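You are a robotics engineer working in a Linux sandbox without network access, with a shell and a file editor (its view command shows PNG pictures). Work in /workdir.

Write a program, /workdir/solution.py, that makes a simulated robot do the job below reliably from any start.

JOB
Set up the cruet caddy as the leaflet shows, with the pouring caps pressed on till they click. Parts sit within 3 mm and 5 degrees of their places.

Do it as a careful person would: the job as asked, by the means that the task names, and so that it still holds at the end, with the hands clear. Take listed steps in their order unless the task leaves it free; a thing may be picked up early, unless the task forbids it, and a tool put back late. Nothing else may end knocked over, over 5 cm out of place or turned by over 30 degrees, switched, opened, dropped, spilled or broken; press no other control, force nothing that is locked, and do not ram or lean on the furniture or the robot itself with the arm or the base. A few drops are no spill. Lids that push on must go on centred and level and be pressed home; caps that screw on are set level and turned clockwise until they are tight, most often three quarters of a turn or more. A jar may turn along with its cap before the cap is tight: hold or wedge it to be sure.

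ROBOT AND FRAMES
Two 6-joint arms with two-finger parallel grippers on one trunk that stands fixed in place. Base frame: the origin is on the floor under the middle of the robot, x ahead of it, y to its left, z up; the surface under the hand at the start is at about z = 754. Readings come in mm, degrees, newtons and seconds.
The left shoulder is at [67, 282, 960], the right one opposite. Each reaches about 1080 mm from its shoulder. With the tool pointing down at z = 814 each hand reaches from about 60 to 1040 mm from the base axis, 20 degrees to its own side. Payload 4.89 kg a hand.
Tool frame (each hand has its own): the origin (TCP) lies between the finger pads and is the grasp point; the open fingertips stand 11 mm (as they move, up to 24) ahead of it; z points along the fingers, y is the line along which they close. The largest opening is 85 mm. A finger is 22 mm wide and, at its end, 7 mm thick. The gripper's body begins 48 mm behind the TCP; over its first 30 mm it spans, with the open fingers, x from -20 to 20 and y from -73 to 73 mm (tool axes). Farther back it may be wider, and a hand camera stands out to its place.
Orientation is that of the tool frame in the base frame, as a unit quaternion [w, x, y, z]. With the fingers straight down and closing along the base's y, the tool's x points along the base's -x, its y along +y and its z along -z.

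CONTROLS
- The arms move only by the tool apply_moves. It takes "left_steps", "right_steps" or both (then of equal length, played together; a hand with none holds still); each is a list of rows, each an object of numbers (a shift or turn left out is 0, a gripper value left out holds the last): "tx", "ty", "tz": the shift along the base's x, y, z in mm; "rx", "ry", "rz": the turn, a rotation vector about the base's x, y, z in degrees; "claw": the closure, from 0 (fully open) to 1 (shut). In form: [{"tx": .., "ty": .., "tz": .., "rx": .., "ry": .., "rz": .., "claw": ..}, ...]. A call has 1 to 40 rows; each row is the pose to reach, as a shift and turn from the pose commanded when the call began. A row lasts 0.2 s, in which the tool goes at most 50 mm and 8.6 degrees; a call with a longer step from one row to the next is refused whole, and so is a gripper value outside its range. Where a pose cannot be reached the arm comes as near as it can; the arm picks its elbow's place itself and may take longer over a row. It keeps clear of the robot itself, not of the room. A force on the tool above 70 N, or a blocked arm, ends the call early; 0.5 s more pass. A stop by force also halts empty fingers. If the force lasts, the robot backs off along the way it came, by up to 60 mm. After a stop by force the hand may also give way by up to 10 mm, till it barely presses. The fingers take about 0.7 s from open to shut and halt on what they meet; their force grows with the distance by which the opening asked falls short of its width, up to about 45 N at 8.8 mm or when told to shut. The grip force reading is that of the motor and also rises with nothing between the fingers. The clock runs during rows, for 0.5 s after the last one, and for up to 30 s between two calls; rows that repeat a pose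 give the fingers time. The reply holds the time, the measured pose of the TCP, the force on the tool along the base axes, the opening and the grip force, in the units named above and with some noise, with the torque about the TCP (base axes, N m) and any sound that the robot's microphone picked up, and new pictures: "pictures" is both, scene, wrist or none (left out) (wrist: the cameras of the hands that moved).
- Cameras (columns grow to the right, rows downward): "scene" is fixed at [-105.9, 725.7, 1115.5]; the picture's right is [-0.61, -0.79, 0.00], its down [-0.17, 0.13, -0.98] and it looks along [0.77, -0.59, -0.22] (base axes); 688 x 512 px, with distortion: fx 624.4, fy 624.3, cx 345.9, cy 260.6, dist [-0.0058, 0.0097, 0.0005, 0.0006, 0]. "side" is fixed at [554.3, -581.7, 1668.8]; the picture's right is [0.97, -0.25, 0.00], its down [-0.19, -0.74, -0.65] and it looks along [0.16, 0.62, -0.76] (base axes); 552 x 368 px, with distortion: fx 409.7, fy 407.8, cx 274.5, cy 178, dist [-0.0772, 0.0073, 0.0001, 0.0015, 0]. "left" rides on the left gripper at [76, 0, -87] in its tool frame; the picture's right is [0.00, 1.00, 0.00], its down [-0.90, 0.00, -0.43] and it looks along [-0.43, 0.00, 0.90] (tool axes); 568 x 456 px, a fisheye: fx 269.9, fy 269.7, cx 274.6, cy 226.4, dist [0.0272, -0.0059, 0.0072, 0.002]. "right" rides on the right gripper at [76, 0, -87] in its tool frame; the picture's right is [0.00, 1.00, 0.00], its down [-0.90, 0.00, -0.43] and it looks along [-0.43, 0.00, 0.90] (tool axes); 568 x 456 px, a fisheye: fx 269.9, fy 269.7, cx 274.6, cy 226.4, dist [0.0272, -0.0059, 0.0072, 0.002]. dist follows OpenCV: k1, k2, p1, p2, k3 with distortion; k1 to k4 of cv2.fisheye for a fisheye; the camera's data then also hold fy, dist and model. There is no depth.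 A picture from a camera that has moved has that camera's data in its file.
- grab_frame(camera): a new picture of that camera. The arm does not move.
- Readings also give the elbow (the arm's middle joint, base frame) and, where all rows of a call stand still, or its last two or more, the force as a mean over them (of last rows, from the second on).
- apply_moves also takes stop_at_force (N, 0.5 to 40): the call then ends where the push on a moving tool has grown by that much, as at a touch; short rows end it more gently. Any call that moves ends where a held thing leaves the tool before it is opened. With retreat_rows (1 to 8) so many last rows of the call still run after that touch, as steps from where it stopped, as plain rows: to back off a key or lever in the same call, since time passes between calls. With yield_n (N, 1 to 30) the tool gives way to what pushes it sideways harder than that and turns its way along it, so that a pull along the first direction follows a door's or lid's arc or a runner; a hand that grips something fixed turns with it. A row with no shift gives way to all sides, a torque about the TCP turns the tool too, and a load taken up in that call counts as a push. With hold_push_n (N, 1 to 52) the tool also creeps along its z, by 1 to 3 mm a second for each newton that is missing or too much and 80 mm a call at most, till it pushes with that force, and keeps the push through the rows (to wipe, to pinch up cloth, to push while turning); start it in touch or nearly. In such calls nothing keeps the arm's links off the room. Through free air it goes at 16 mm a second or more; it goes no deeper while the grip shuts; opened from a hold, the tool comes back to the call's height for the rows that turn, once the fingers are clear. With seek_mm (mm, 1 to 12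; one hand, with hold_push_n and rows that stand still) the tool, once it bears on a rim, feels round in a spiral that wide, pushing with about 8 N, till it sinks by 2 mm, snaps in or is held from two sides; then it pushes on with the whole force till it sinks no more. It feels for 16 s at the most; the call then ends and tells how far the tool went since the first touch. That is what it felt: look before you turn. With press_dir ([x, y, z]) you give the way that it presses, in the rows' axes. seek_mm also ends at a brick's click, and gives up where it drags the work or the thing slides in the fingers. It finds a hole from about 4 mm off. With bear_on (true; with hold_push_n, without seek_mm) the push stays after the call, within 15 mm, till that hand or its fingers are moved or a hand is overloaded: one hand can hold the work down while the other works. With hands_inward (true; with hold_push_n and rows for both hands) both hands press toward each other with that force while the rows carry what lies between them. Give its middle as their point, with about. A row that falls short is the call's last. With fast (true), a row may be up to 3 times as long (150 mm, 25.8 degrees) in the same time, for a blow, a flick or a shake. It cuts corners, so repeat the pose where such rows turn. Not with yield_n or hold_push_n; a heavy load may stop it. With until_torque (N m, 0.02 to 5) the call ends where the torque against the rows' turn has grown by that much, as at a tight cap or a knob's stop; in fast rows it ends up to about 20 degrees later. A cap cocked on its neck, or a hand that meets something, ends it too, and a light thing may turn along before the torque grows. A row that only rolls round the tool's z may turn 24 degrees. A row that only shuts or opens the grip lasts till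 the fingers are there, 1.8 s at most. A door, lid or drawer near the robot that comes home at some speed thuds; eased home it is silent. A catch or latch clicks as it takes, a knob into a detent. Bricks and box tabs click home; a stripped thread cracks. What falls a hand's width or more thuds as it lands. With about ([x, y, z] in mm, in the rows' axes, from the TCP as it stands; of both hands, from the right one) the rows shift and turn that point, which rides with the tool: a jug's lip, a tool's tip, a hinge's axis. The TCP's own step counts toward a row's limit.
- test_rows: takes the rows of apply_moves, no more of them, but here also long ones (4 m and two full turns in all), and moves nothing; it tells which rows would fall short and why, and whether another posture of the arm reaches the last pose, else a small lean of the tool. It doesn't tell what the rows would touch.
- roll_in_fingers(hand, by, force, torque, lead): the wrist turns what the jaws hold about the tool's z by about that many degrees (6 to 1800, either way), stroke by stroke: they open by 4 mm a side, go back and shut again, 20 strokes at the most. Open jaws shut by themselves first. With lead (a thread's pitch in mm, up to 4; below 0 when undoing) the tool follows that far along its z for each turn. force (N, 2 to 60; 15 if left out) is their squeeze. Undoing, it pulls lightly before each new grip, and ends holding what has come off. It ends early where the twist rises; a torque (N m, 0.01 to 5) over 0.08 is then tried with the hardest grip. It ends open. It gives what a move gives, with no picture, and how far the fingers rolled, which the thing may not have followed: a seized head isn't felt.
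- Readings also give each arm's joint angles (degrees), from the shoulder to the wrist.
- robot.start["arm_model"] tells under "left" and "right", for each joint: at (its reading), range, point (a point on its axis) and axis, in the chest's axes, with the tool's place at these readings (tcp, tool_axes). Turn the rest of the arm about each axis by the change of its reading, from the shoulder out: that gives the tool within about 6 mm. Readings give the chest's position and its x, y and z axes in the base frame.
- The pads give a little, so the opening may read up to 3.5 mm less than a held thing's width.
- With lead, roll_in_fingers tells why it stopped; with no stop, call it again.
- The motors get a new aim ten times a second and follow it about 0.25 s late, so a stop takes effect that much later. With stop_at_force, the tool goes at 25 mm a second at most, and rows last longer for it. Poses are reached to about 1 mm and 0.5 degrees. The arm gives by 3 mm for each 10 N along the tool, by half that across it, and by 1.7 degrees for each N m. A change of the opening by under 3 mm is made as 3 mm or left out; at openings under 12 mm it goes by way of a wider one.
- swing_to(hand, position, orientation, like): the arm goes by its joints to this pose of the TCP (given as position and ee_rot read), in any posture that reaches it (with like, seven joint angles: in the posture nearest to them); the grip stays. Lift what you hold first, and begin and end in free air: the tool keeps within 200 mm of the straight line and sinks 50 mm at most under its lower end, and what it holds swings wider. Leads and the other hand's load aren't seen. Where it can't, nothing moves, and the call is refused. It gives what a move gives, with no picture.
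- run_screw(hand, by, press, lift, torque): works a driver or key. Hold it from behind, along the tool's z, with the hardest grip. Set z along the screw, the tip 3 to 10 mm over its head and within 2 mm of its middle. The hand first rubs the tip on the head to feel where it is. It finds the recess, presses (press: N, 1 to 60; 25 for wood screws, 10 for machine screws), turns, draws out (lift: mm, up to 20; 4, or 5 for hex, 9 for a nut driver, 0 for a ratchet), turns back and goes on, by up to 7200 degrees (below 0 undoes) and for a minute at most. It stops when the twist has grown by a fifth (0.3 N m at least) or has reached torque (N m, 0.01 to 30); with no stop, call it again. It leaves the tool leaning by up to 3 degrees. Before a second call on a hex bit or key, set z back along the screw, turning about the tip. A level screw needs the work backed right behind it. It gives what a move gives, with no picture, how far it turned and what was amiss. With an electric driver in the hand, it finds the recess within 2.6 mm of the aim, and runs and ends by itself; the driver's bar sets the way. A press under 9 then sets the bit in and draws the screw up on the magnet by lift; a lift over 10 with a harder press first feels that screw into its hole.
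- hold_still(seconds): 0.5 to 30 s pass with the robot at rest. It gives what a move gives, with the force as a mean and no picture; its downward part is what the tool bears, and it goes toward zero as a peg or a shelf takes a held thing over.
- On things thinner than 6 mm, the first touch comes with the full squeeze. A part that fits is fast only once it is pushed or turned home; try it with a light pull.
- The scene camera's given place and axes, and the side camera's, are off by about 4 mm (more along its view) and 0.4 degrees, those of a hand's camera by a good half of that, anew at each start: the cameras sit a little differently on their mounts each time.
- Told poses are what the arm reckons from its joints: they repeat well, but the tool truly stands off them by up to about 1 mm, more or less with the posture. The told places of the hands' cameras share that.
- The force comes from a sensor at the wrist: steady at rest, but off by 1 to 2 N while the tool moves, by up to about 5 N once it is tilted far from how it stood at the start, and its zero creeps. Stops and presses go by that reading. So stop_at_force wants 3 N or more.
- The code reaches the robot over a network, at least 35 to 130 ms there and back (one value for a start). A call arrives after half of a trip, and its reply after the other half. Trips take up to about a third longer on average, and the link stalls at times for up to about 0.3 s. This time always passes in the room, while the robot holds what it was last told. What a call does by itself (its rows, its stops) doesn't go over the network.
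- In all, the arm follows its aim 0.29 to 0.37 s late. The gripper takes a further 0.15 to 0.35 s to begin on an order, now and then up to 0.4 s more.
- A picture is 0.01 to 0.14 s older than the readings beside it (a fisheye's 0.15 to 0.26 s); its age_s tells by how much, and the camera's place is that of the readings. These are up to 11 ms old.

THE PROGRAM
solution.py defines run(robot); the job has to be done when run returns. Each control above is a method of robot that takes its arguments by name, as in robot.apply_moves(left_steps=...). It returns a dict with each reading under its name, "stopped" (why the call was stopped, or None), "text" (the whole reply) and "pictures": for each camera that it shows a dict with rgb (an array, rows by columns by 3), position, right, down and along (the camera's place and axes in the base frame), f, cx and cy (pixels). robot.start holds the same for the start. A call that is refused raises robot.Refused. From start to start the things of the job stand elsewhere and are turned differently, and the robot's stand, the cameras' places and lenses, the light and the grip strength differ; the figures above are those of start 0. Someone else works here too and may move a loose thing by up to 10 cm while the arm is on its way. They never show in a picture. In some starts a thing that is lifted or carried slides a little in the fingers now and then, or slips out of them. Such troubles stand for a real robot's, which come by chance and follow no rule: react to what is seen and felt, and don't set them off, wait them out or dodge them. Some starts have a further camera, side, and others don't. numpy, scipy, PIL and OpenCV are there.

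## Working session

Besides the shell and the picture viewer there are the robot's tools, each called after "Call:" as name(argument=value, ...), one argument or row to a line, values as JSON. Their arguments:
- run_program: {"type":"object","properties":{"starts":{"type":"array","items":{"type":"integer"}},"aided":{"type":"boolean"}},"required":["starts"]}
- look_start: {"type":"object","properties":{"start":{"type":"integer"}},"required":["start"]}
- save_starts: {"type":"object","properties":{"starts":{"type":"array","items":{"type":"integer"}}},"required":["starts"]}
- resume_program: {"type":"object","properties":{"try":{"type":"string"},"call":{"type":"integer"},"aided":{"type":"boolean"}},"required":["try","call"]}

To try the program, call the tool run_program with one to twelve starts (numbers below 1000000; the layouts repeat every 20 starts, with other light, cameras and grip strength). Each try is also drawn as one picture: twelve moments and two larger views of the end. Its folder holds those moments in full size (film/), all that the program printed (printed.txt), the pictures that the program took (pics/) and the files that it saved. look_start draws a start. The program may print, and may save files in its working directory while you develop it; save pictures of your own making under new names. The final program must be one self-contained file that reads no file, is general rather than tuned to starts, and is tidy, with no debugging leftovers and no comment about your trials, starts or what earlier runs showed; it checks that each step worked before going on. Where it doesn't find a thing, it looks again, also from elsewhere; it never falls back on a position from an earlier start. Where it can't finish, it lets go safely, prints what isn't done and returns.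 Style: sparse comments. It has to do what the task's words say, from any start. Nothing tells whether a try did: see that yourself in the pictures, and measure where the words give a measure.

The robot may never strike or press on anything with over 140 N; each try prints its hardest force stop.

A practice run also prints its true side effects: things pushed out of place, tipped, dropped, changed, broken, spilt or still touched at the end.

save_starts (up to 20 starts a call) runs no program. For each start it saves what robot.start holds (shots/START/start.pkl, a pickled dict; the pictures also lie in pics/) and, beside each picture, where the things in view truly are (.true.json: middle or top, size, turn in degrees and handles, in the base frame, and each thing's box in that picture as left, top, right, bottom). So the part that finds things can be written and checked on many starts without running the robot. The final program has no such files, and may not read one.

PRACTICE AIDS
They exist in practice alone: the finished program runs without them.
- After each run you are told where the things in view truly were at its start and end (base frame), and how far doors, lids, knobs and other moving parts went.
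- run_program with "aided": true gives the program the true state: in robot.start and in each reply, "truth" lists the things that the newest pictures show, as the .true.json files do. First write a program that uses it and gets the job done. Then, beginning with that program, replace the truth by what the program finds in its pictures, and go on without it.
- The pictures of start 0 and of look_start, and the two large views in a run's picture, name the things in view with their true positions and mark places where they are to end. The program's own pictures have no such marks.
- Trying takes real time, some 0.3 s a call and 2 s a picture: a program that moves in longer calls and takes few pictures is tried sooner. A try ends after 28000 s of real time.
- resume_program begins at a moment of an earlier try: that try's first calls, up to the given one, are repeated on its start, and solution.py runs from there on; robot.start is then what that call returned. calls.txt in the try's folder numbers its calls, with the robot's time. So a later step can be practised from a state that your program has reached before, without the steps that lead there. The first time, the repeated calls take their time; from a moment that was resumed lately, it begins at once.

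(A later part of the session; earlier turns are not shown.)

```bash
cd /workdir && ls && cat build.sh && wc -l src/*.py && cat src/p1_geom.py
```

```text
an.py
build.sh
data
explore_base.py
fin.py
m1.py
m2.py
m3.py
m4.py
m5.py
m6.py
m7.py
meas.py
pics
rp.py
runs
shots
solution.py
src
st.py
start0
t1.py
t2.py
t3.py
t_detect.py
t_lib.py
truth.py
v
cat src/p1_geom.py src/p2_vision.py src/p3_arm.py src/p4_job.py src/debug.py > solution.py; python3 -c "
import solution"
   40 src/debug.py
  293 src/p1_geom.py
  321 src/p2_vision.py
  168 src/p3_arm.py
  576 src/p4_job.py
 1398 total
"""Sets up the cruet caddy: dividers, sign, cruets, caps, pot, wipes and lid.

Every thing has a small solid model. Colour and outline find it in the hand cameras' pictures, an
edge fit gives its pose, and the same models keep the hands clear. Lengths are in mm, angles in
degrees, poses are 4 x 4 matrices.
"""
import collections
import copy
import functools
import itertools

import cv2
import numpy as np
from scipy.spatial import cKDTree
from scipy.spatial.transform import Rotation

UP = np.array([0.0, 0.0, 1.0])


# ---------------------------------------------------------------- frames

def frame(x=0.0, y=0.0, z=0.0, rx=0.0, ry=0.0, rz=0.0):
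    pose = np.eye(4)
    pose[:3, :3] = cv2.Rodrigues(np.radians(np.array([rx, ry, rz], float)))[0]
    pose[:3, 3] = x, y, z
    return pose


def inv(pose):
    return np.linalg.inv(pose)


def apply(pose, points):
    return points @ pose[:3, :3].T + pose[:3, 3]


def turn_of(pose):
    return Rotation.from_matrix(pose[:3, :3]).as_rotvec(degrees=True)


def yaw_of(pose):
    return np.degrees(np.arctan2(pose[1, 0] - pose[0, 1], pose[0, 0] + pose[1, 1]))


def moved(pose, shift=(0, 0, 0), turn=(0, 0, 0), about=None):
    """The pose turned about a point (its own origin by default) and shifted, in base axes."""
    about = pose[:3, 3] if about is None else about
    return frame(*(about + shift), *turn) @ frame(*-about) @ pose


def raised(pose, by):
    return frame(z=by) @ pose


def norm(vectors):
    return np.sqrt(np.sum(np.square(vectors), axis=-1))


def unit(vectors):
    return vectors / (norm(vectors)[..., None] + 1e-12)


def angle(a, b):
    return np.degrees(np.arccos(np.clip(unit(a) @ unit(b), -1, 1)))


def wrap(degrees):
    return (degrees + 180) % 360 - 180


def ramp(value, zero, one):
    return np.clip((value - zero) / (one - zero), 0, 1)


def spaced(low, high, step):
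    count = max(1, round((high - low) / step))
    return low + (np.arange(count) + 0.5) * (high - low) / count


# ---------------------------------------------------------------- shapes

def box(half_x, half_y, bottom, top, x=0.0, y=0.0):
    return np.array([[x - half_x, y - half_y, bottom], [x + half_x, y + half_y, top]], float)


def carve(block, *holes):
    """What the holes leave of a box, as a list of boxes."""
    pieces = [block]
    for hole in holes:
        kept = []
        for piece in pieces:
            if (piece[0] >= hole[1]).any() or (piece[1] <= hole[0]).any():
                kept.append(piece)
                continue
            for axis, end in itertools.product((2, 1, 0), (0, 1)):
                if piece[0, axis] < hole[end, axis] < piece[1, axis]:
                    kept.append(piece.copy())
                    kept[-1][1 - end, axis] = piece[end, axis] = hole[end, axis]
        pieces = kept
    return pieces


def box_distance(points, boxes):
    out = np.maximum(boxes[:, 0] - points[:, None], points[:, None] - boxes[:, 1])
    return (norm(np.maximum(out, 0)) + np.minimum(out.max(2), 0)).min(1)


def ray_spans(points, rays, boxes):
    """Where each ray, from 0 to 1, enters and leaves each box."""
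    rays = np.where(np.abs(rays) < 1e-9, 1e-9, rays)[:, None]
    a, b = (boxes[:, 0] - points[:, None]) / rays, (boxes[:, 1] - points[:, None]) / rays
    return np.maximum(np.minimum(a, b).max(2), 0), np.minimum(np.maximum(a, b).min(2), 1)


class Shape:
    """Boxes and a turned part, given as (radius, height) pairs. The origin is under its middle."""

    def __init__(self, boxes=(), profile=(), bores=()):
        self.boxes = np.array(boxes, float).reshape(-1, 2, 3)
        self.profile = np.array(profile, float).reshape(-1, 2)
        self.bores = bores
        self.round = not len(boxes)
        corners = list(self.boxes.reshape(-1, 3))
        corners += [(s * r, s * r, z) for r, z in profile for s in (-1, 1)]
        self.bounds = np.array([np.min(corners, 0), np.max(corners, 0)])
        self.centre = self.bounds.mean(0)
        self.size = self.bounds[1] - self.bounds[0]
        self.radius = norm(self.size) / 2

    def distance(self, points):
        """Distance from the surface, negative inside."""
        out = np.full(len(points), np.inf)
        if len(self.boxes):
            out = box_distance(points, self.boxes)
        if len(self.profile):
            radii, heights = self.profile.T
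            line = np.vstack([(0, heights[0]), self.profile, (0, heights[-1])])
            spots = np.c_[norm(points[:, :2]), points[:, 2]]
            step, off = np.diff(line, axis=0), spots[:, None] - line[:-1]
            part = np.clip((off * step).sum(2) / norm(step) ** 2, 0, 1)
            gap = norm(off - part[..., None] * step).min(1)
            out = np.minimum(out, np.where(self.in_turned(points), -gap, gap))
        return out

    def in_turned(self, points):
        radii, heights = self.profile.T
        return norm(points[..., :2]) < np.interp(points[..., 2], heights, radii, 0, 0)

    def hides(self, points, eye):
        hidden = np.zeros(len(points), bool)
        enter, leave = ray_spans(points, eye - points, self.bounds[None])
        near = np.flatnonzero(enter < leave)
        points, rays = points[near], eye - points[near]
        if len(near) and len(self.boxes):
            hidden[near] = np.less(*ray_spans(points, rays, self.boxes)).any(1)
        if len(near) and len(self.profile):
            steps = enter[near] + (leave - enter)[near] * np.linspace(0.1, 0.98, 14) ** 1.5
            hidden[near] |= self.in_turned(points[:, None] + steps[..., None] * rays[:, None]).any(1)
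        return hidden

    def creases(self):
        """Rows of point, direction and outward normal along the sharp edges."""
        rows, axes, step = [], np.eye(3), np.clip(self.radius / 25, 1.5, 6)
        for piece, k, i, j in itertools.product(self.boxes, range(3), (0, 1), (0, 1)):
            u, v = axes[k - 2] * (2 * i - 1), axes[k - 1] * (2 * j - 1)
            points = piece[i] * abs(u) + piece[j] * abs(v)
            points = points + np.outer(spaced(*piece[:, k], step), axes[k])
            sides = np.array([u + v, u - v, v - u])
            free = np.array([self.distance(points + 0.1 * side) > 0 for side in sides]).T
            rows += [(p, axes[k], unit(f @ sides)) for p, f in zip(points, free) if f.sum() % 2]
        normals = np.vstack([(0, -1), self.flank_normals(), (0, 1)])
        rings = [(*p, *unit(a + b)) for p, a, b in zip(self.profile, normals, normals[1:])
                 if a[0] * b[1] - a[1] * b[0] > 0.4]
        rings += [(r, z, 0, np.sign(z - self.centre[2])) for r, z in self.bores]
        for r, z, outward, upward in rings:
            for a in spaced(0, 2 * np.pi, step / r):
                e = np.array([np.cos(a), np.sin(a), 0])
                rows.append((r * e + z * UP, np.cross(UP, e), outward * e + upward * UP))
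        return np.array(rows)

    def flank_normals(self):
        return unit(np.diff(self.profile, axis=0))[:, ::-1] * (1, -1)

    def edges(self, eye):
        """The creases and, as the eye sees it, the outline of the turned part."""
        rows = []
        for low, high, (outward, upward) in zip(self.profile, self.profile[1:], self.flank_normals()):
            cosine = (low[0] - upward * (eye[2] - low[1]) / outward) / (norm(eye[:2]) + 1e-9)
            for side in (-1, 1) if abs(cosine) < 1 else ():
                a = np.arctan2(eye[1], eye[0]) + side * np.arccos(cosine)
                plane = np.array([[np.cos(a), np.sin(a), 0], UP])
                along = unit(high - low)
                rows += [np.array([low + s * along, along, (outward, upward)]) @ plane
                         for s in spaced(0, norm(high - low), 1.5)]
        return np.concatenate([self.creases, np.reshape(rows, (-1, 3, 3))]).transpose(1, 0, 2)

    def skin(self):
        """Points all over the surface."""
        points, step = [], np.clip(self.radius / 8, 4, 10)

        def span(low, high):
            return np.linspace(low, high, 2 + int(norm(np.atleast_1d(high - low)) / step))

        for piece in self.boxes:
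            points += list(itertools.product(*(span(*ends) for ends in piece.T)))
        if len(self.profile):
            line = np.vstack([(1, self.profile[0, 1]), self.profile, (1, self.profile[-1, 1])])
            for r, z in np.vstack([span(a, b)[1:] for a, b in zip(line, line[1:])]):
                turns = np.linspace(0, 2 * np.pi, 4 * int(2 + 1.5 * r / step), endpoint=False)
                points += [(r * np.cos(a), r * np.sin(a), z) for a in turns]
        points = np.array(points)
        return points[self.distance(points) > -0.01]


def fingertip(opening):
    """How far ahead of the TCP the fingers end."""
    return np.sqrt(57.15 ** 2 - (opening / 2 - 6.2) ** 2) - 33.1


@functools.lru_cache(None)
def hand_shape(opening, margin=0.0):
    """The gripper in the tool frame; with a margin, only what its own camera can see of it."""
    half, tip = opening / 2, fingertip(opening)
    boxes = [box(30, 42, -100, -61)]
    for s in (-1, 1):
        boxes += [box(11, 3.7, tip - 38, tip, y=s * (half + 3.7)),
                  box(7, 3.3, tip - 48, tip - 4, y=s * (half + 10.7)),
                  box(19.5, 7, tip - 62, tip - 46, y=s * (half + 7)),
                  box(19.5, 10, -78, tip - 58, y=s * (half * 0.7 + 8)),
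                  box(14, 9, -78, tip - 46, y=s * (half + 23)),
                  box(14, 16, -100, tip - 72, y=s * (half * 0.4 + 41))]
    if margin:
        return Shape([piece + [[-margin], [margin]] for piece in boxes])
    return Shape(boxes + [box(34, 16, -125, -82, x=71), box(10, 22, -123, -83, x=-46)],
                 [(40, -195), (40, -100)])


RIM, FLOOR = 46, 8
CADDY = Shape(carve(box(89, 84.5, 0, RIM), box(79, 65, FLOOR, 99, y=-9.5), box(51, 4.5, FLOOR, 99, y=70),
                    box(83, 3.5, FLOOR, 99, y=-9.5), box(3.5, 69, FLOOR, 99, x=-14, y=-9.5)))
LONG_DIVIDER = Shape(carve(box(82.5, 3, 0, 52), box(3.5, 9, 26, 99, x=-14)))
SHORT_DIVIDER = Shape(carve(box(68.5, 3, 0, 52), box(3.5, 9, -9, 26)))
SIGN = Shape([box(50, 4, 0, 140)])
CRUET = Shape(profile=[(24.3, 0.6), (24.4, 67.3), (12.5, 88), (12.3, 99.8)], bores=[(7.9, 100)])
CAP = Shape(profile=[(17, 0), (16.9, 16.3), (5, 19), (3.7, 25.8)])
POT = Shape(carve(box(39, 26, 0, 59.7), box(35.6, 22.6, 4, 99)))
LID = Shape([box(39, 26, 7, 11.2), box(35, 22, 0, 7)], [(7, 11.2), (9, 16), (10.4, 28.2)])
CARTON = Shape([box(40, 25, 0, 75)])
LEAFLET = Shape([box(210, 1, 0, 297, y=1)])
LEAFLET_LEAN = frame(rx=-27)
EASEL = Shape([box(205, 90, 0, 6, y=103), box(205, 55, 0, 90, y=110), box(205, 22, 0, 180, y=122)])
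REST_FLOOR = 8


def rest_shape(plate):
    """The base and the rails that hold a plate, in the plate's frame."""
    rails = [box(50, 3, 0, 14, y=s * (plate.size[1] / 2 + 3.6)) for s in (-1, 1)]
    return Shape(rails + [box(60 if plate is SIGN else 95, 30, -REST_FLOOR, -0.5)])


class Thing:
    def __init__(self, name, shape, colour=None, pose=None):
        self.name, self.shape, self.colour, self.pose = name, shape, colour, pose

    def at(self, pose):
        return Thing(self.name, self.shape, self.colour, pose)

    @property
    def centre(self):
        return apply(self.pose, self.shape.centre)

    @property
    def skin(self):
        return apply(self.pose, self.shape.skin)

    def hides(self, points, eye):
        back = inv(self.pose)
        return self.shape.hides(apply(back, points), apply(back, eye))


def clearance(points, things, enough=25.0):
    """The least distance from the points to the things, up to what is enough."""
    low, high = points.min(0), points.max(0)
    for thing in things:
        centre, bounds = thing.centre, thing.shape.bounds
        if norm(np.clip(centre, low, high) - centre) < thing.shape.radius + enough:
            local, reach = apply(inv(thing.pose), points), max(enough, 0)
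            local = local[((local > bounds[0] - reach) & (local < bounds[1] + reach)).all(1)]
            if len(local):
                enough = min(enough, thing.shape.distance(local).min())
    return enough
```

```bash
cd /workdir && cat src/p2_vision.py
```

```text
# ---------------------------------------------------------------- seeing

class Camera:
    """A hand camera. `fix` and `zoom` correct the place and the focal length that it is said to have."""

    def __init__(self):
        self.fix, self.zoom, self.mounts = np.eye(4), 1.0, []

    @property
    def mount(self):
        mean = np.mean(self.mounts, axis=0)
        return frame(*mean[:3, 3], *turn_of(mean))


class View:
    """One picture of a hand camera."""

    def __init__(self, camera, picture, tool, opening, load=()):
        self.camera, self.lens, self.opening, self.load = camera, picture, opening, load
        axes = np.c_[picture["right"], picture["down"], picture["along"]]
        self.told = frame(*picture["position"], *turn_of(axes))
        camera.mounts.append(inv(tool) @ self.told)
        self.image = cv2.GaussianBlur(np.asarray(picture["rgb"], np.float32), (0, 0), 0.7)
        middle = cv2.blur(self.image[60:260, 100:460], (1, 3))
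        self.grain = max(0.8, np.median(norm(np.diff(middle, axis=1))))

    @property
    def pose(self):
        return self.told @ self.camera.fix

    @property
    def eye(self):
        return self.pose[:3, 3]

    @property
    def tool(self):
        return self.told @ inv(self.camera.mount)

    def project(self, points):
        local, lens = apply(inv(self.pose), points), self.lens
        off = norm(local[..., :2]) + 1e-9
        bearing = np.minimum(np.arctan2(off, local[..., 2]), 1.5)
        scale = bearing * np.polyval([*lens["dist"][::-1], 1], bearing ** 2) * self.camera.zoom / off
        return local[..., :2] * scale[..., None] * (lens["f"], lens["fy"]) + (lens["cx"], lens["cy"])

    def shows(self, points, things, hand_margin=2.5):
        pixels, eye = self.project(points), self.eye
        seen = ((pixels > 6) & (pixels < np.subtract(self.image.shape[1::-1], 7))).all(1)
        seen &= norm(pixels - (self.lens["cx"], self.lens["cy"])) < 1.04 * self.lens["f"]
        hand = Thing("hand", hand_shape(round(self.opening), hand_margin), pose=self.tool)
        for thing in {thing.name: thing for thing in (hand, *self.load, *things)}.values():
            seen[seen] = ~thing.hides(points[seen], eye)
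        return seen

    def tones(self):
        """Redness, blueness and lightness of each pixel, and those of the table."""
        r, g, b = np.log(cv2.GaussianBlur(self.image, (0, 0), 0.7) + 8).transpose(2, 0, 1)
        tones = np.dstack([r - g, b - g, (r + g + b) / 3])
        some = tones[70:250:3, 50:500:3].reshape(-1, 3)
        bluish = some[:, 1] - some[:, 0]
        return tones, np.median(some[bluish >= min(0.1, np.percentile(bluish, 90))], axis=0)

    def has_colour(self, colour, pixels):
        tones, (table_red, table_blue, table_light) = self.tones
        red, blue, light = np.moveaxis(sample(tones, pixels), -1, 0)
        light = light - table_light
        if colour == "wood":
            return ramp(red - blue, 0.08, 0.2) * ramp(red, 0.55, 0.42) * ramp(red, -0.16, -0.08)
        if colour == "orange":
            return ramp(red, 0.25, 0.38) * ramp(red, 1.0, 0.85) * ramp(blue, -0.1, -0.25)
        if colour == "red":
            return ramp(red, 0.4, 0.6) * ramp(red + 0.3 * blue, 0.42, 0.6)
        if colour == "blue":
            return ramp(blue - table_blue, 0.1, 0.22)
        if colour == "green":
            return ramp(table_blue - blue, 0.03, 0.08) * ramp(-red - blue, 0.06, 0.14) * ramp(red, 0.04, -0.02)
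        grey = ramp(np.hypot(red, blue), 0.36, 0.24)
        if colour == "white":
            return grey * ramp(light + 2 * (red - blue - table_red + table_blue), 0.15, 0.4) * ramp(light, -0.3, 0)
        return ramp(light, -0.25, -0.5) * np.maximum(grey, ramp(light, -0.5, -0.8)) * ramp(red, 0.35, 0.2)

    def edge_offsets(self, pixels, normals, reach):
        """How far along each normal the likeliest edge lies, and its contrast over the grain."""
        steps = np.arange(-reach - 1, reach + 1.01, 0.5)
        line = pixels[:, None] + steps[:, None] * normals[:, None]
        aside = (normals[:, ::-1] * (1, -1))[:, None]
        strip = sum(sample(self.image, line + k * aside, cv2.INTER_CUBIC) for k in (-1, 0, 1)) / 3
        slope, steps = norm(strip[:, 2:] - strip[:, :-2]) / self.grain, steps[2:-2]
        before, here, after = slope[:, :-2], slope[:, 1:-1], slope[:, 2:]
        peaks = here * ((here >= before) & (here >= after))
        best = np.argmax(peaks / (peaks + 8) * np.exp(-0.5 * (steps / reach) ** 2), axis=1)
        at = np.arange(len(best)), best
        bend = before[at] - 2 * here[at] + after[at] - 1e-6
        return steps[best] + 0.25 * np.clip((before[at] - after[at]) / bend, -1, 1), peaks[at]

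    def match(self, points, directions, reach):
        """For edge points: pixels per mm of their motion, offset in pixels, weight, pixels per zoom."""
        pixels = self.project(points)
        along = (self.project(points + 0.1 * directions) - pixels) / 0.1
        normals = unit(along[:, ::-1] * (1, -1))
        offsets, contrast = self.edge_offsets(pixels, normals, reach)
        shifts = self.project(points[:, None] + 0.1 * np.eye(3)) - pixels[:, None]
        gains = (shifts * normals[:, None]).sum(2) / 0.1
        outward = ((pixels - (self.lens["cx"], self.lens["cy"])) * normals).sum(1)
        return Matches(points, gains, offsets, ramp(contrast, 1.8, 5), np.minimum(norm(along), 1), outward)


Matches = collections.namedtuple("Matches", "points gains offsets contrast length outward")


def sample(image, pixels, how=cv2.INTER_LINEAR):
    grid = np.asarray(pixels, np.float32).reshape(-1, pixels.shape[-2], 2)
    out = cv2.remap(image, grid, None, how, borderMode=cv2.BORDER_REPLICATE)
    return out.reshape(pixels.shape[:-1] + image.shape[2:])


def visible_edges(thing, view, others):
    """Points and directions of the edges that the view shows, in the thing's frame."""
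    points, directions, outward = thing.shape.edges(apply(inv(thing.pose), view.eye))
    seen = view.shows(apply(thing.pose, points + 0.4 * outward), [thing, *others])
    return points[seen], directions[seen]


def match_edges(pose, edges, view, reach):
    return view.match(apply(pose, edges[0]), edges[1] @ pose[:3, :3].T, reach)


def motion_rows(found, pivot):
    """Pixels that each match moves per mm and degree of a motion in the pivot's axes."""
    turning = np.radians(np.cross(found.points - pivot[:3, 3], found.gains))
    return np.c_[found.gains @ pivot[:3, :3], turning @ pivot[:3, :3]]


def robust_step(rows, offsets, weights, scale, slack, so_far):
    """Least squares that ignores outliers, with a prior of the given slack about zero."""
    prior, step = np.asarray(slack, float) ** -2, np.zeros(len(slack))
    for width in (4, 2, 1.4, 1, 1, 1):
        weighted = rows.T * weights / (1 + ((offsets - rows @ step) / (scale * width)) ** 2)
        step = np.linalg.solve(weighted @ rows + np.diag(prior), weighted @ offsets - prior * so_far)
    return step


ON_TABLE = (20, 20, 0.3, 0.02, 0.02, 20)
COARSE, FINE = (7, 5, 3, 2, 2), (3, 2, 1.5)


def fit(thing, views, others=(), slack=ON_TABLE, reaches=COARSE, pivot=None):
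    """The thing moved so that its edges lie on those in the pictures."""
    pivot = frame(*thing.centre) if pivot is None else pivot
    motion, now = np.zeros(6), thing
    for k, reach in enumerate(reaches):
        if k % 3 == 0:
            shown = [(visible_edges(now, view, others), view) for view in views]
        found = [match_edges(now.pose, edges, view, reach) for edges, view in shown if len(edges[0])]
        if not found:
            break
        found = Matches(*map(np.concatenate, zip(*found)))
        motion += robust_step(motion_rows(found, pivot), found.offsets, found.contrast * found.length,
                              reach / 4, slack, motion)
        now = thing.at(pivot @ frame(*motion) @ inv(pivot) @ thing.pose)
    if thing.shape.round:
        return now.at(now.pose @ frame(rz=-yaw_of(inv(thing.pose) @ now.pose)))
    return now


def evidence(thing, view, others):
    """How much of the thing's edges the view should show, the share that it does, and that of its colour."""
    edges = visible_edges(thing, view, others)
    skin = thing.skin[::1 + len(thing.shape.skin) // 400]
    skin = skin[view.shows(skin + unit(view.eye - skin), [thing, *others])]
    if len(edges[0]) < 8 or len(skin) < 4:
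        return 0.0, 0.0, 0.0
    found = match_edges(thing.pose, edges, view, 2.5)
    hits = ramp(found.contrast, 0, 0.5) * ramp(np.abs(found.offsets), 2.2, 0.7)
    inner = skin + 2 * unit(thing.centre - skin)
    return (found.length.sum(), np.average(hits, weights=found.length + 1e-9),
            view.has_colour(thing.colour, view.project(inner)).mean())


def likeness(thing, views, others=()):
    """From 0 to 1, how well the pictures bear out the thing at its pose."""
    amount, edges, colour = np.array([evidence(thing, view, others) for view in views]).T
    return (amount * edges * ramp(colour, 0.1, 0.6)).sum() / (amount.sum() + 3)


def as_sighted(thing, view, others):
    """The thing's shape with its edges just where this view shows them, so that small changes stand out."""
    points, directions, outward = thing.shape.edges(apply(inv(thing.pose), view.eye))
    found = match_edges(thing.pose, (points, directions), view, 2.5)
    clear = view.shows(apply(thing.pose, points + 0.4 * outward), [thing, *others]) & (found.contrast > 0.3)
    shifts = (found.gains * (found.offsets / norm(found.gains) ** 2)[:, None]) @ thing.pose[:3, :3]
    shape = copy.copy(thing.shape)
    shape.edges = lambda eye: np.array([points + shifts, directions, outward - shifts / 0.4])[:, clear]
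    return shape


def outline(shape, stance):
    """Height, points and directions of the edges that stand out most from above in a stance."""
    eye = np.array([0.0, 0.01, 1e5])
    local_eye = apply(inv(stance), eye)
    points, directions, outward = shape.edges(local_eye)
    seen = ~shape.hides(points + 0.4 * outward, local_eye)
    points, directions = apply(stance, points[seen]), directions[seen] @ stance[:3, :3].T
    level = np.abs(directions[:, 2]) < 0.3
    points, directions = points[level], directions[level]
    together = np.abs(points[:, 2] - points[:, 2:]) < 1.5
    counts = together.sum(1)
    rank = -points[:, 2] if shape is LEAFLET else points[:, 2] + 1000 * (counts > 0.85 * counts.max())
    chosen = together[np.argmax(rank)]
    return points[chosen, 2].mean(), points[chosen, :2], directions[chosen, :2]


def plan_view(views, colour, xs, ys, z, others):
    """The pictures laid over each other on a level plane: the colour's share and the edges' direction."""
    grid = np.dstack([*np.meshgrid(xs, ys), np.full((len(ys), len(xs)), z)])
    total, count = np.zeros(grid.shape, np.float32), np.zeros(grid.shape[:2], np.float32)
    for view in views:
        coarse = grid[2::4, 2::4]
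        seen = view.shows(coarse.reshape(-1, 3), others, 4.0).reshape(coarse.shape[:2])
        weight = cv2.resize(np.float32(seen * (300 / norm(coarse - view.eye)) ** 2), count.shape[::-1])
        pixels = view.project(grid)
        flat = sample(view.image, pixels)
        gx, gy = (cv2.Sobel(flat, -1, *order) / 8 for order in ((1, 0), (0, 1)))
        xx, yy, xy = (gx * gx).sum(2), (gy * gy).sum(2), (gx * gy).sum(2)
        power = xx + yy + (3 * view.grain) ** 2
        layers = np.dstack([view.has_colour(colour, pixels), (yy - xx) / power, -2 * xy / power])
        total += weight[..., None] * layers
        count += weight
    return total / (count[..., None] + 0.03)


def proposals(thing, stance, views, area, others, count=6, cell=2.5):
    """Poses at which the thing's colour and its outline in that stance show in the plan view."""
    z, points, directions = outline(thing.shape, stance)
    half = int(norm(points).max() / cell) + 6
    xs, ys = (np.arange(low - half * cell, high + half * cell, cell) for low, high in area)
    plan = plan_view(views, thing.colour, xs, ys, z, others)
    colour, edges = np.ascontiguousarray(plan[..., 0]), cv2.GaussianBlur(plan[..., 1:], (0, 0), 0.8)
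    if thing.shape is LEAFLET:
        yaws = np.arange(-135, -45, 1.5)
    elif thing.shape.round:
        yaws = [0] if abs(stance[2, 2]) > 0.99 else np.arange(0, 360, 10)
    else:
        yaws = np.arange(0, 180, 3 if half > 28 else 5)
    scores = []
    for yaw in yaws:
        spin = frame(rz=yaw)[:2, :2]
        cells, (dx, dy) = np.int32(np.round(points @ spin.T / cell)) + half, spin @ directions.T
        lines = np.zeros((2 * half + 1, 2 * half + 1, 2), np.float32)
        np.add.at(lines, (cells[:, 1], cells[:, 0]), np.c_[dx * dx - dy * dy, 2 * dx * dy] / len(dx))
        if thing.shape is LEAFLET:
            cells = cells + np.int32(np.round(3 * spin[:, 1]))
        face = cv2.fillConvexPoly(np.zeros(lines.shape[:2], np.float32), cv2.convexHull(cells), 1)
        scores.append(cv2.matchTemplate(colour, face / face.sum(), cv2.TM_CCORR)
                      * (0.1 + cv2.matchTemplate(edges, lines, cv2.TM_CCORR)))
    best, best_yaw = np.max(scores, 0), np.argmax(scores, 0)
    floor = max(0.02, 0.35 * best.max())
    for _ in range(count):
        row, col = np.unravel_index(np.argmax(best), best.shape)
        if best[row, col] < floor:
            return
        yield frame(xs[col + half], ys[row + half], rz=yaws[best_yaw[row, col]]) @ stance
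        cv2.circle(best, (int(col), int(row)), max(6, half // 2), 0, -1)


def look_alikes(thing):
    """The poses that give the thing much the same outline."""
    yaws = {CADDY: (0, 90, 180, 270), LONG_DIVIDER: (0, 180)}.get(thing.shape, (0,))
    shifts = (-8, 0, 8) if thing.shape is CADDY else (0,)
    return [thing.at(thing.pose @ frame(rz=yaw) @ frame(y=shift)) for yaw in yaws for shift in shifts]


def search(thing, stances, views, area, others, slack=ON_TABLE):
    """The best likeness of the thing within the area, and the thing at that pose."""
    best = 0.0, None
    for stance in stances:
        for pose in proposals(thing, stance, views, area, others):
            near = sorted(views, key=lambda view: norm(view.eye - pose[:3, 3]))[:6]
            for guess in look_alikes(thing.at(pose)):
                guess = fit(guess, near, others, slack, (18, 12) + COARSE if thing.shape is LEAFLET else COARSE)
                score = likeness(guess, near, others)
                if score > best[0] and clearance(0.4 * guess.skin + 0.6 * guess.centre, others, 0) > -1:
                    best = score, guess
    return best


PAD_EDGES = np.array([row for s in (-1, 1) for row in (
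    [((x, s * 42.6, 10), (1, 0, 0)) for x in range(-8, 9, 2)]
    + [((-10.5, s * 42.6, z), (0, 0, 1)) for z in range(-20, 8, 3)]
    + [((9.5, s * y, 10), (0, 1, 0)) for y in (44.5, 45.5, 46.5, 47.5)])], float).transpose(1, 0, 2)


def calibrate(camera, views, things=()):
    """Corrects the camera by its own open fingers and by things seen from several sides."""
    slack = [3] * 3 + [0.4] * 3 + [0.2] + [9, 9, 9, 0.05, 0.05, 9] * len(things)
    total = np.zeros(len(slack))
    views = [view for view in views if view.camera is camera]
    for reach in (8, 6, 4, 3, 2, 2, 1.5):
        blocks = []
        for view, k in itertools.product(views, range(-1, len(things))):
            if k < 0:
                found = match_edges(view.tool, PAD_EDGES, view, reach * (2 if reach > 4 else 1))
            else:
                edges = visible_edges(things[k], view, things[:k] + things[k + 1:])
                if not len(edges[0]):
                    continue
                found = match_edges(things[k].pose, edges, view, reach)
            rows = np.zeros((len(found.points), len(slack)))
            rows[:, :6], rows[:, 6] = -motion_rows(found, view.pose), found.outward / 100
            if k >= 0:
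                rows[:, 7 + 6 * k:13 + 6 * k] = motion_rows(found, frame(*things[k].centre))
            blocks.append((rows, found.offsets, found.contrast * found.length))
        step = robust_step(*map(np.concatenate, zip(*blocks)), reach / 4, slack, total)
        total += step
        camera.fix, camera.zoom = camera.fix @ frame(*step[:6]), camera.zoom + step[6] / 100
        things = [thing.at(moved(thing.pose, motion[:3], motion[3:], thing.centre))
                  for thing, motion in zip(things, step[7:].reshape(-1, 6))]
    return things
```

```bash
cd /workdir && cat src/p3_arm.py src/debug.py
```

```text
# ---------------------------------------------------------------- arms

DOWN = frame(ry=180)
OPEN = 85.0
FULL_SPAN = 803.0
BALL = unit(np.array([step for step in itertools.product((-1, 0, 1), repeat=3) if any(step)], float))


class Trouble(Exception):
    """A step did not go as it should."""


def between(a, b, part, spin=None):
    """A pose on the way from a to b, turning about the vertical by spin."""
    change = b @ inv(a)
    spin = yaw_of(change) if spin is None else spin
    lean = turn_of(frame(rz=-spin) @ change)
    pose = frame(rz=spin * part) @ frame(0, 0, 0, *(lean * part)) @ a
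    pose[:3, 3] = a[:3, 3] + (b[:3, 3] - a[:3, 3]) * part
    return pose


def wide(grasp):
    return min(OPEN, grasp.width + 16)


def loose(grasp):
    return min(OPEN, max(13, grasp.width + 8))


class Arm:
    def __init__(self, robot, name):
        self.robot, self.name, self.side = robot, name, 1 if name == "left" else -1
        self.reply = robot.start
        self.shoulder = np.add(robot.start["chest position"], robot.start["arm_model"][name]["point"][0])
        self.camera = Camera()
        self.held = None  # a Thing with its pose in the tool frame
        self.sighted = None  # its shape as the hand's camera saw it when it was taken
        self.grasp = None
        self.clicked = False

    @property
    def pose(self):
        w, x, y, z = self.reply[f"{self.name}_ee_rot"]
        return frame(*self.reply[f"{self.name}_position"], *Rotation.from_quat([x, y, z, w]).as_rotvec(degrees=True))

    @property
    def opening(self):
        return self.reply[f"{self.name}_grip_width"]

    @property
    def force(self):
        return np.array(self.reply.get(f"{self.name}_mean force") or self.reply[f"{self.name}_contact_force"])

    @property
    def holds(self):
        width = self.grasp.width
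        return self.reply[f"{self.name}_gripper_force"] > 1 and -min(4, width / 2) < self.opening - width < 3

    def check_load(self):
        if not self.holds:
            raise Trouble(f"the {self.held.name} has slipped out")

    def load(self, tool):
        return [self.held.at(tool @ self.held.pose)] if self.held else []

    def posture(self, tool):
        """The span from shoulder to wrist, the bearing of the arm and the roll of the last joint."""
        wrist = tool[:3, 3] - 242 * tool[:3, 2] - self.shoulder
        bearing = np.arctan2(wrist[1], wrist[0]) + self.side * np.arcsin(min(1, 134 / norm(wrist[:2])))
        ahead = np.array([np.cos(bearing), np.sin(bearing), 0])
        link = np.cross(tool[:3, 2], np.cross(UP, ahead))
        joint = wrist - 100 * unit(link)
        span = np.hypot(joint @ ahead, joint[2]) if norm(link) > 0.4 else np.inf
        return span, np.degrees(bearing), np.degrees(np.arctan2(-link @ tool[:3, 1], -link @ tool[:3, 0]))

    def reaches(self, tool):
        span, _, roll = self.posture(tool)
        return 210 < span <= FULL_SPAN and abs(roll) < 166

    def within_reach(self, tool):
        inward = unit((self.shoulder - tool[:3, 3]) * (1, 1, 0))
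        for _ in range(150):
            if self.posture(tool)[0] <= FULL_SPAN:
                break
            tool = moved(tool, 3 * inward)
        return tool

    def body(self, tool, opening):
        """Points on the hand and the wrist."""
        bearing = np.radians(self.posture(tool)[1])
        aside = np.array([-np.sin(bearing), np.cos(bearing), 0])
        wrist = tool[:3, 3] - 242 * tool[:3, 2]
        joint = wrist - 100 * unit(np.cross(tool[:3, 2], aside))
        balls = np.array([wrist, joint, joint + 67 * self.side * aside, joint + 134 * self.side * aside])
        return np.vstack([apply(tool, hand_shape(round(opening)).skin), *(balls[:, None] + 65 * BALL)])

    def line(self, start, end, step=44.0, turn=7.6):
        """Poses from start to end, easing in and out, turning the way that the last joint allows."""
        (_, bearing, roll), (_, new_bearing, new_roll) = self.posture(start), self.posture(end)
        spin = yaw_of(end @ inv(start))
        spin += 360 * round((new_roll - roll + new_bearing - bearing - spin) / 360)
        sweep = np.hypot(spin, norm(turn_of(frame(rz=-spin) @ end @ inv(start))))
        count = int(max(norm(end[:3, 3] - start[:3, 3]) / step, sweep / turn)) + 3
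        speeds = np.minimum(np.minimum(np.arange(count) + 1, count - np.arange(count)), 3)
        return [between(start, end, part, spin) for part in np.cumsum(speeds) / speeds.sum()]

    def drive(self, poses, opening=None, **options):
        """Runs through the poses; tells whether it got to the end."""
        base = self.pose
        for first in range(0, len(poses), 40):
            rows = []
            for pose in poses[first:first + 40]:
                values = np.r_[pose[:3, 3] - base[:3, 3], turn_of(pose @ inv(base))]
                rows.append(dict(zip(("tx", "ty", "tz", "rx", "ry", "rz"), values.tolist())))
                if opening is not None:
                    rows[-1]["claw"] = float(np.clip(1 - opening / OPEN, 0, 1))
            try:
                self.reply = self.robot.apply_moves(**{f"{self.name}_steps": rows}, **options)
            except self.robot.Refused as refusal:
                raise Trouble(f"a move was refused: {refusal}") from None
            self.clicked |= any(sound in str(self.reply.get("heard")) for sound in ("snap", "click"))
            if self.reply["stopped"]:
                return False
            base = pose
        return True

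    def follow(self, poses, opening=None):
        if not self.drive(poses, opening) or norm(self.pose[:3, 3] - poses[-1][:3, 3]) > 12:
            raise Trouble(f"the {self.name} arm fell short: {self.reply['stopped']}")

    def go(self, end, step=30.0):
        self.follow(self.line(self.pose, end, step))

    def lift(self, by, step=12.0):
        self.go(self.within_reach(raised(self.pose, by)), step)

    def feel(self, direction, legs, force=6):
        """Moves by legs of (distance, mm a row) until something pushes back; tells whether it did."""
        ways = [0.0]
        for way, step in legs:
            if way > ways[-1]:
                ways += list(np.linspace(ways[-1], way, 2 + int((way - ways[-1]) / step))[1:])
        return not self.drive([moved(self.pose, way * direction) for way in ways[1:]], stop_at_force=force)

    def grip(self, opening):
        self.drive([self.pose] * 4, opening)

    def pinch(self, grasp):
        """Shuts on the grasp no harder than it allows; tells whether the jaws hold something that wide."""
        self.grasp = grasp
        for extra in (0, 0.8, 1.8, 2.8):
            self.grip(grasp.width - grasp.squeeze - extra)
            if self.reply[f"{self.name}_gripper_force"] > 2.5:
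                break
            self.grip(wide(grasp))
        return self.holds

    def release(self):
        self.held = None
        self.grip(loose(self.grasp))
        self.go(self.within_reach(self.pose @ frame(z=-self.grasp.headroom)), 12)

    def look(self):
        self.drive([self.pose], pictures="wrist")
        return View(self.camera, self.reply["pictures"][self.name], self.pose, self.opening, self.load(self.pose))


import pickle, traceback, time as _time
_LINES = []
_REC = []
def _fmt(a):
    if isinstance(a, np.ndarray) and a.shape == (4, 4):
        return '<' + ' '.join('%.2f' % v for v in a[:3, 3]) + ' | ' + ' '.join('%.2f' % v for v in turn_of(a)) + '>'
    if isinstance(a, (np.ndarray, tuple, list)):
        return '(' + ' '.join(_fmt(v) for v in a) + ')'
    if isinstance(a, (float, np.floating)):
        return '%.2f' % a
    return str(a)
def LOG(*a):
    _LINES.append('[%d] ' % len(_REC) + ' '.join(_fmt(v) for v in a))
class _Spy:
    def __init__(s, r):
        s._r = r; s.start = r.start; s.Refused = r.Refused
    def __getattr__(s, n):
        def f(**k):
            r = getattr(s._r, n)(**k)
            c = dict(r)
            if c.get('pictures'):
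                c['pictures'] = {h: dict(p, rgb=cv2.imencode('.png', np.asarray(p['rgb']))[1]) for h, p in r['pictures'].items()}
            _REC.append((n, k, c))
            x = {a: b for a, b in r.items() if b and a not in ('pictures', 'text', 'truth', 'time') and not a.startswith(('left', 'right', 'chest', 'stopped '))}
            if 'stopped' in x: x['stopped'] = x['stopped'][:75]
            if x: LOG('  *', x)
            return r
        return f
_run = run
def run(robot):
    t0 = _time.process_time()
    try:
        _run(_Spy(robot))
    except Exception:
        LOG(traceback.format_exc()); print(traceback.format_exc()[-600:])
    LOG('cpu', _time.process_time() - t0)
    open('log.txt', 'w').write('\n'.join(_LINES) + '\n')
    pickle.dump((robot.start, _REC), open('rec.pkl', 'wb'))
```

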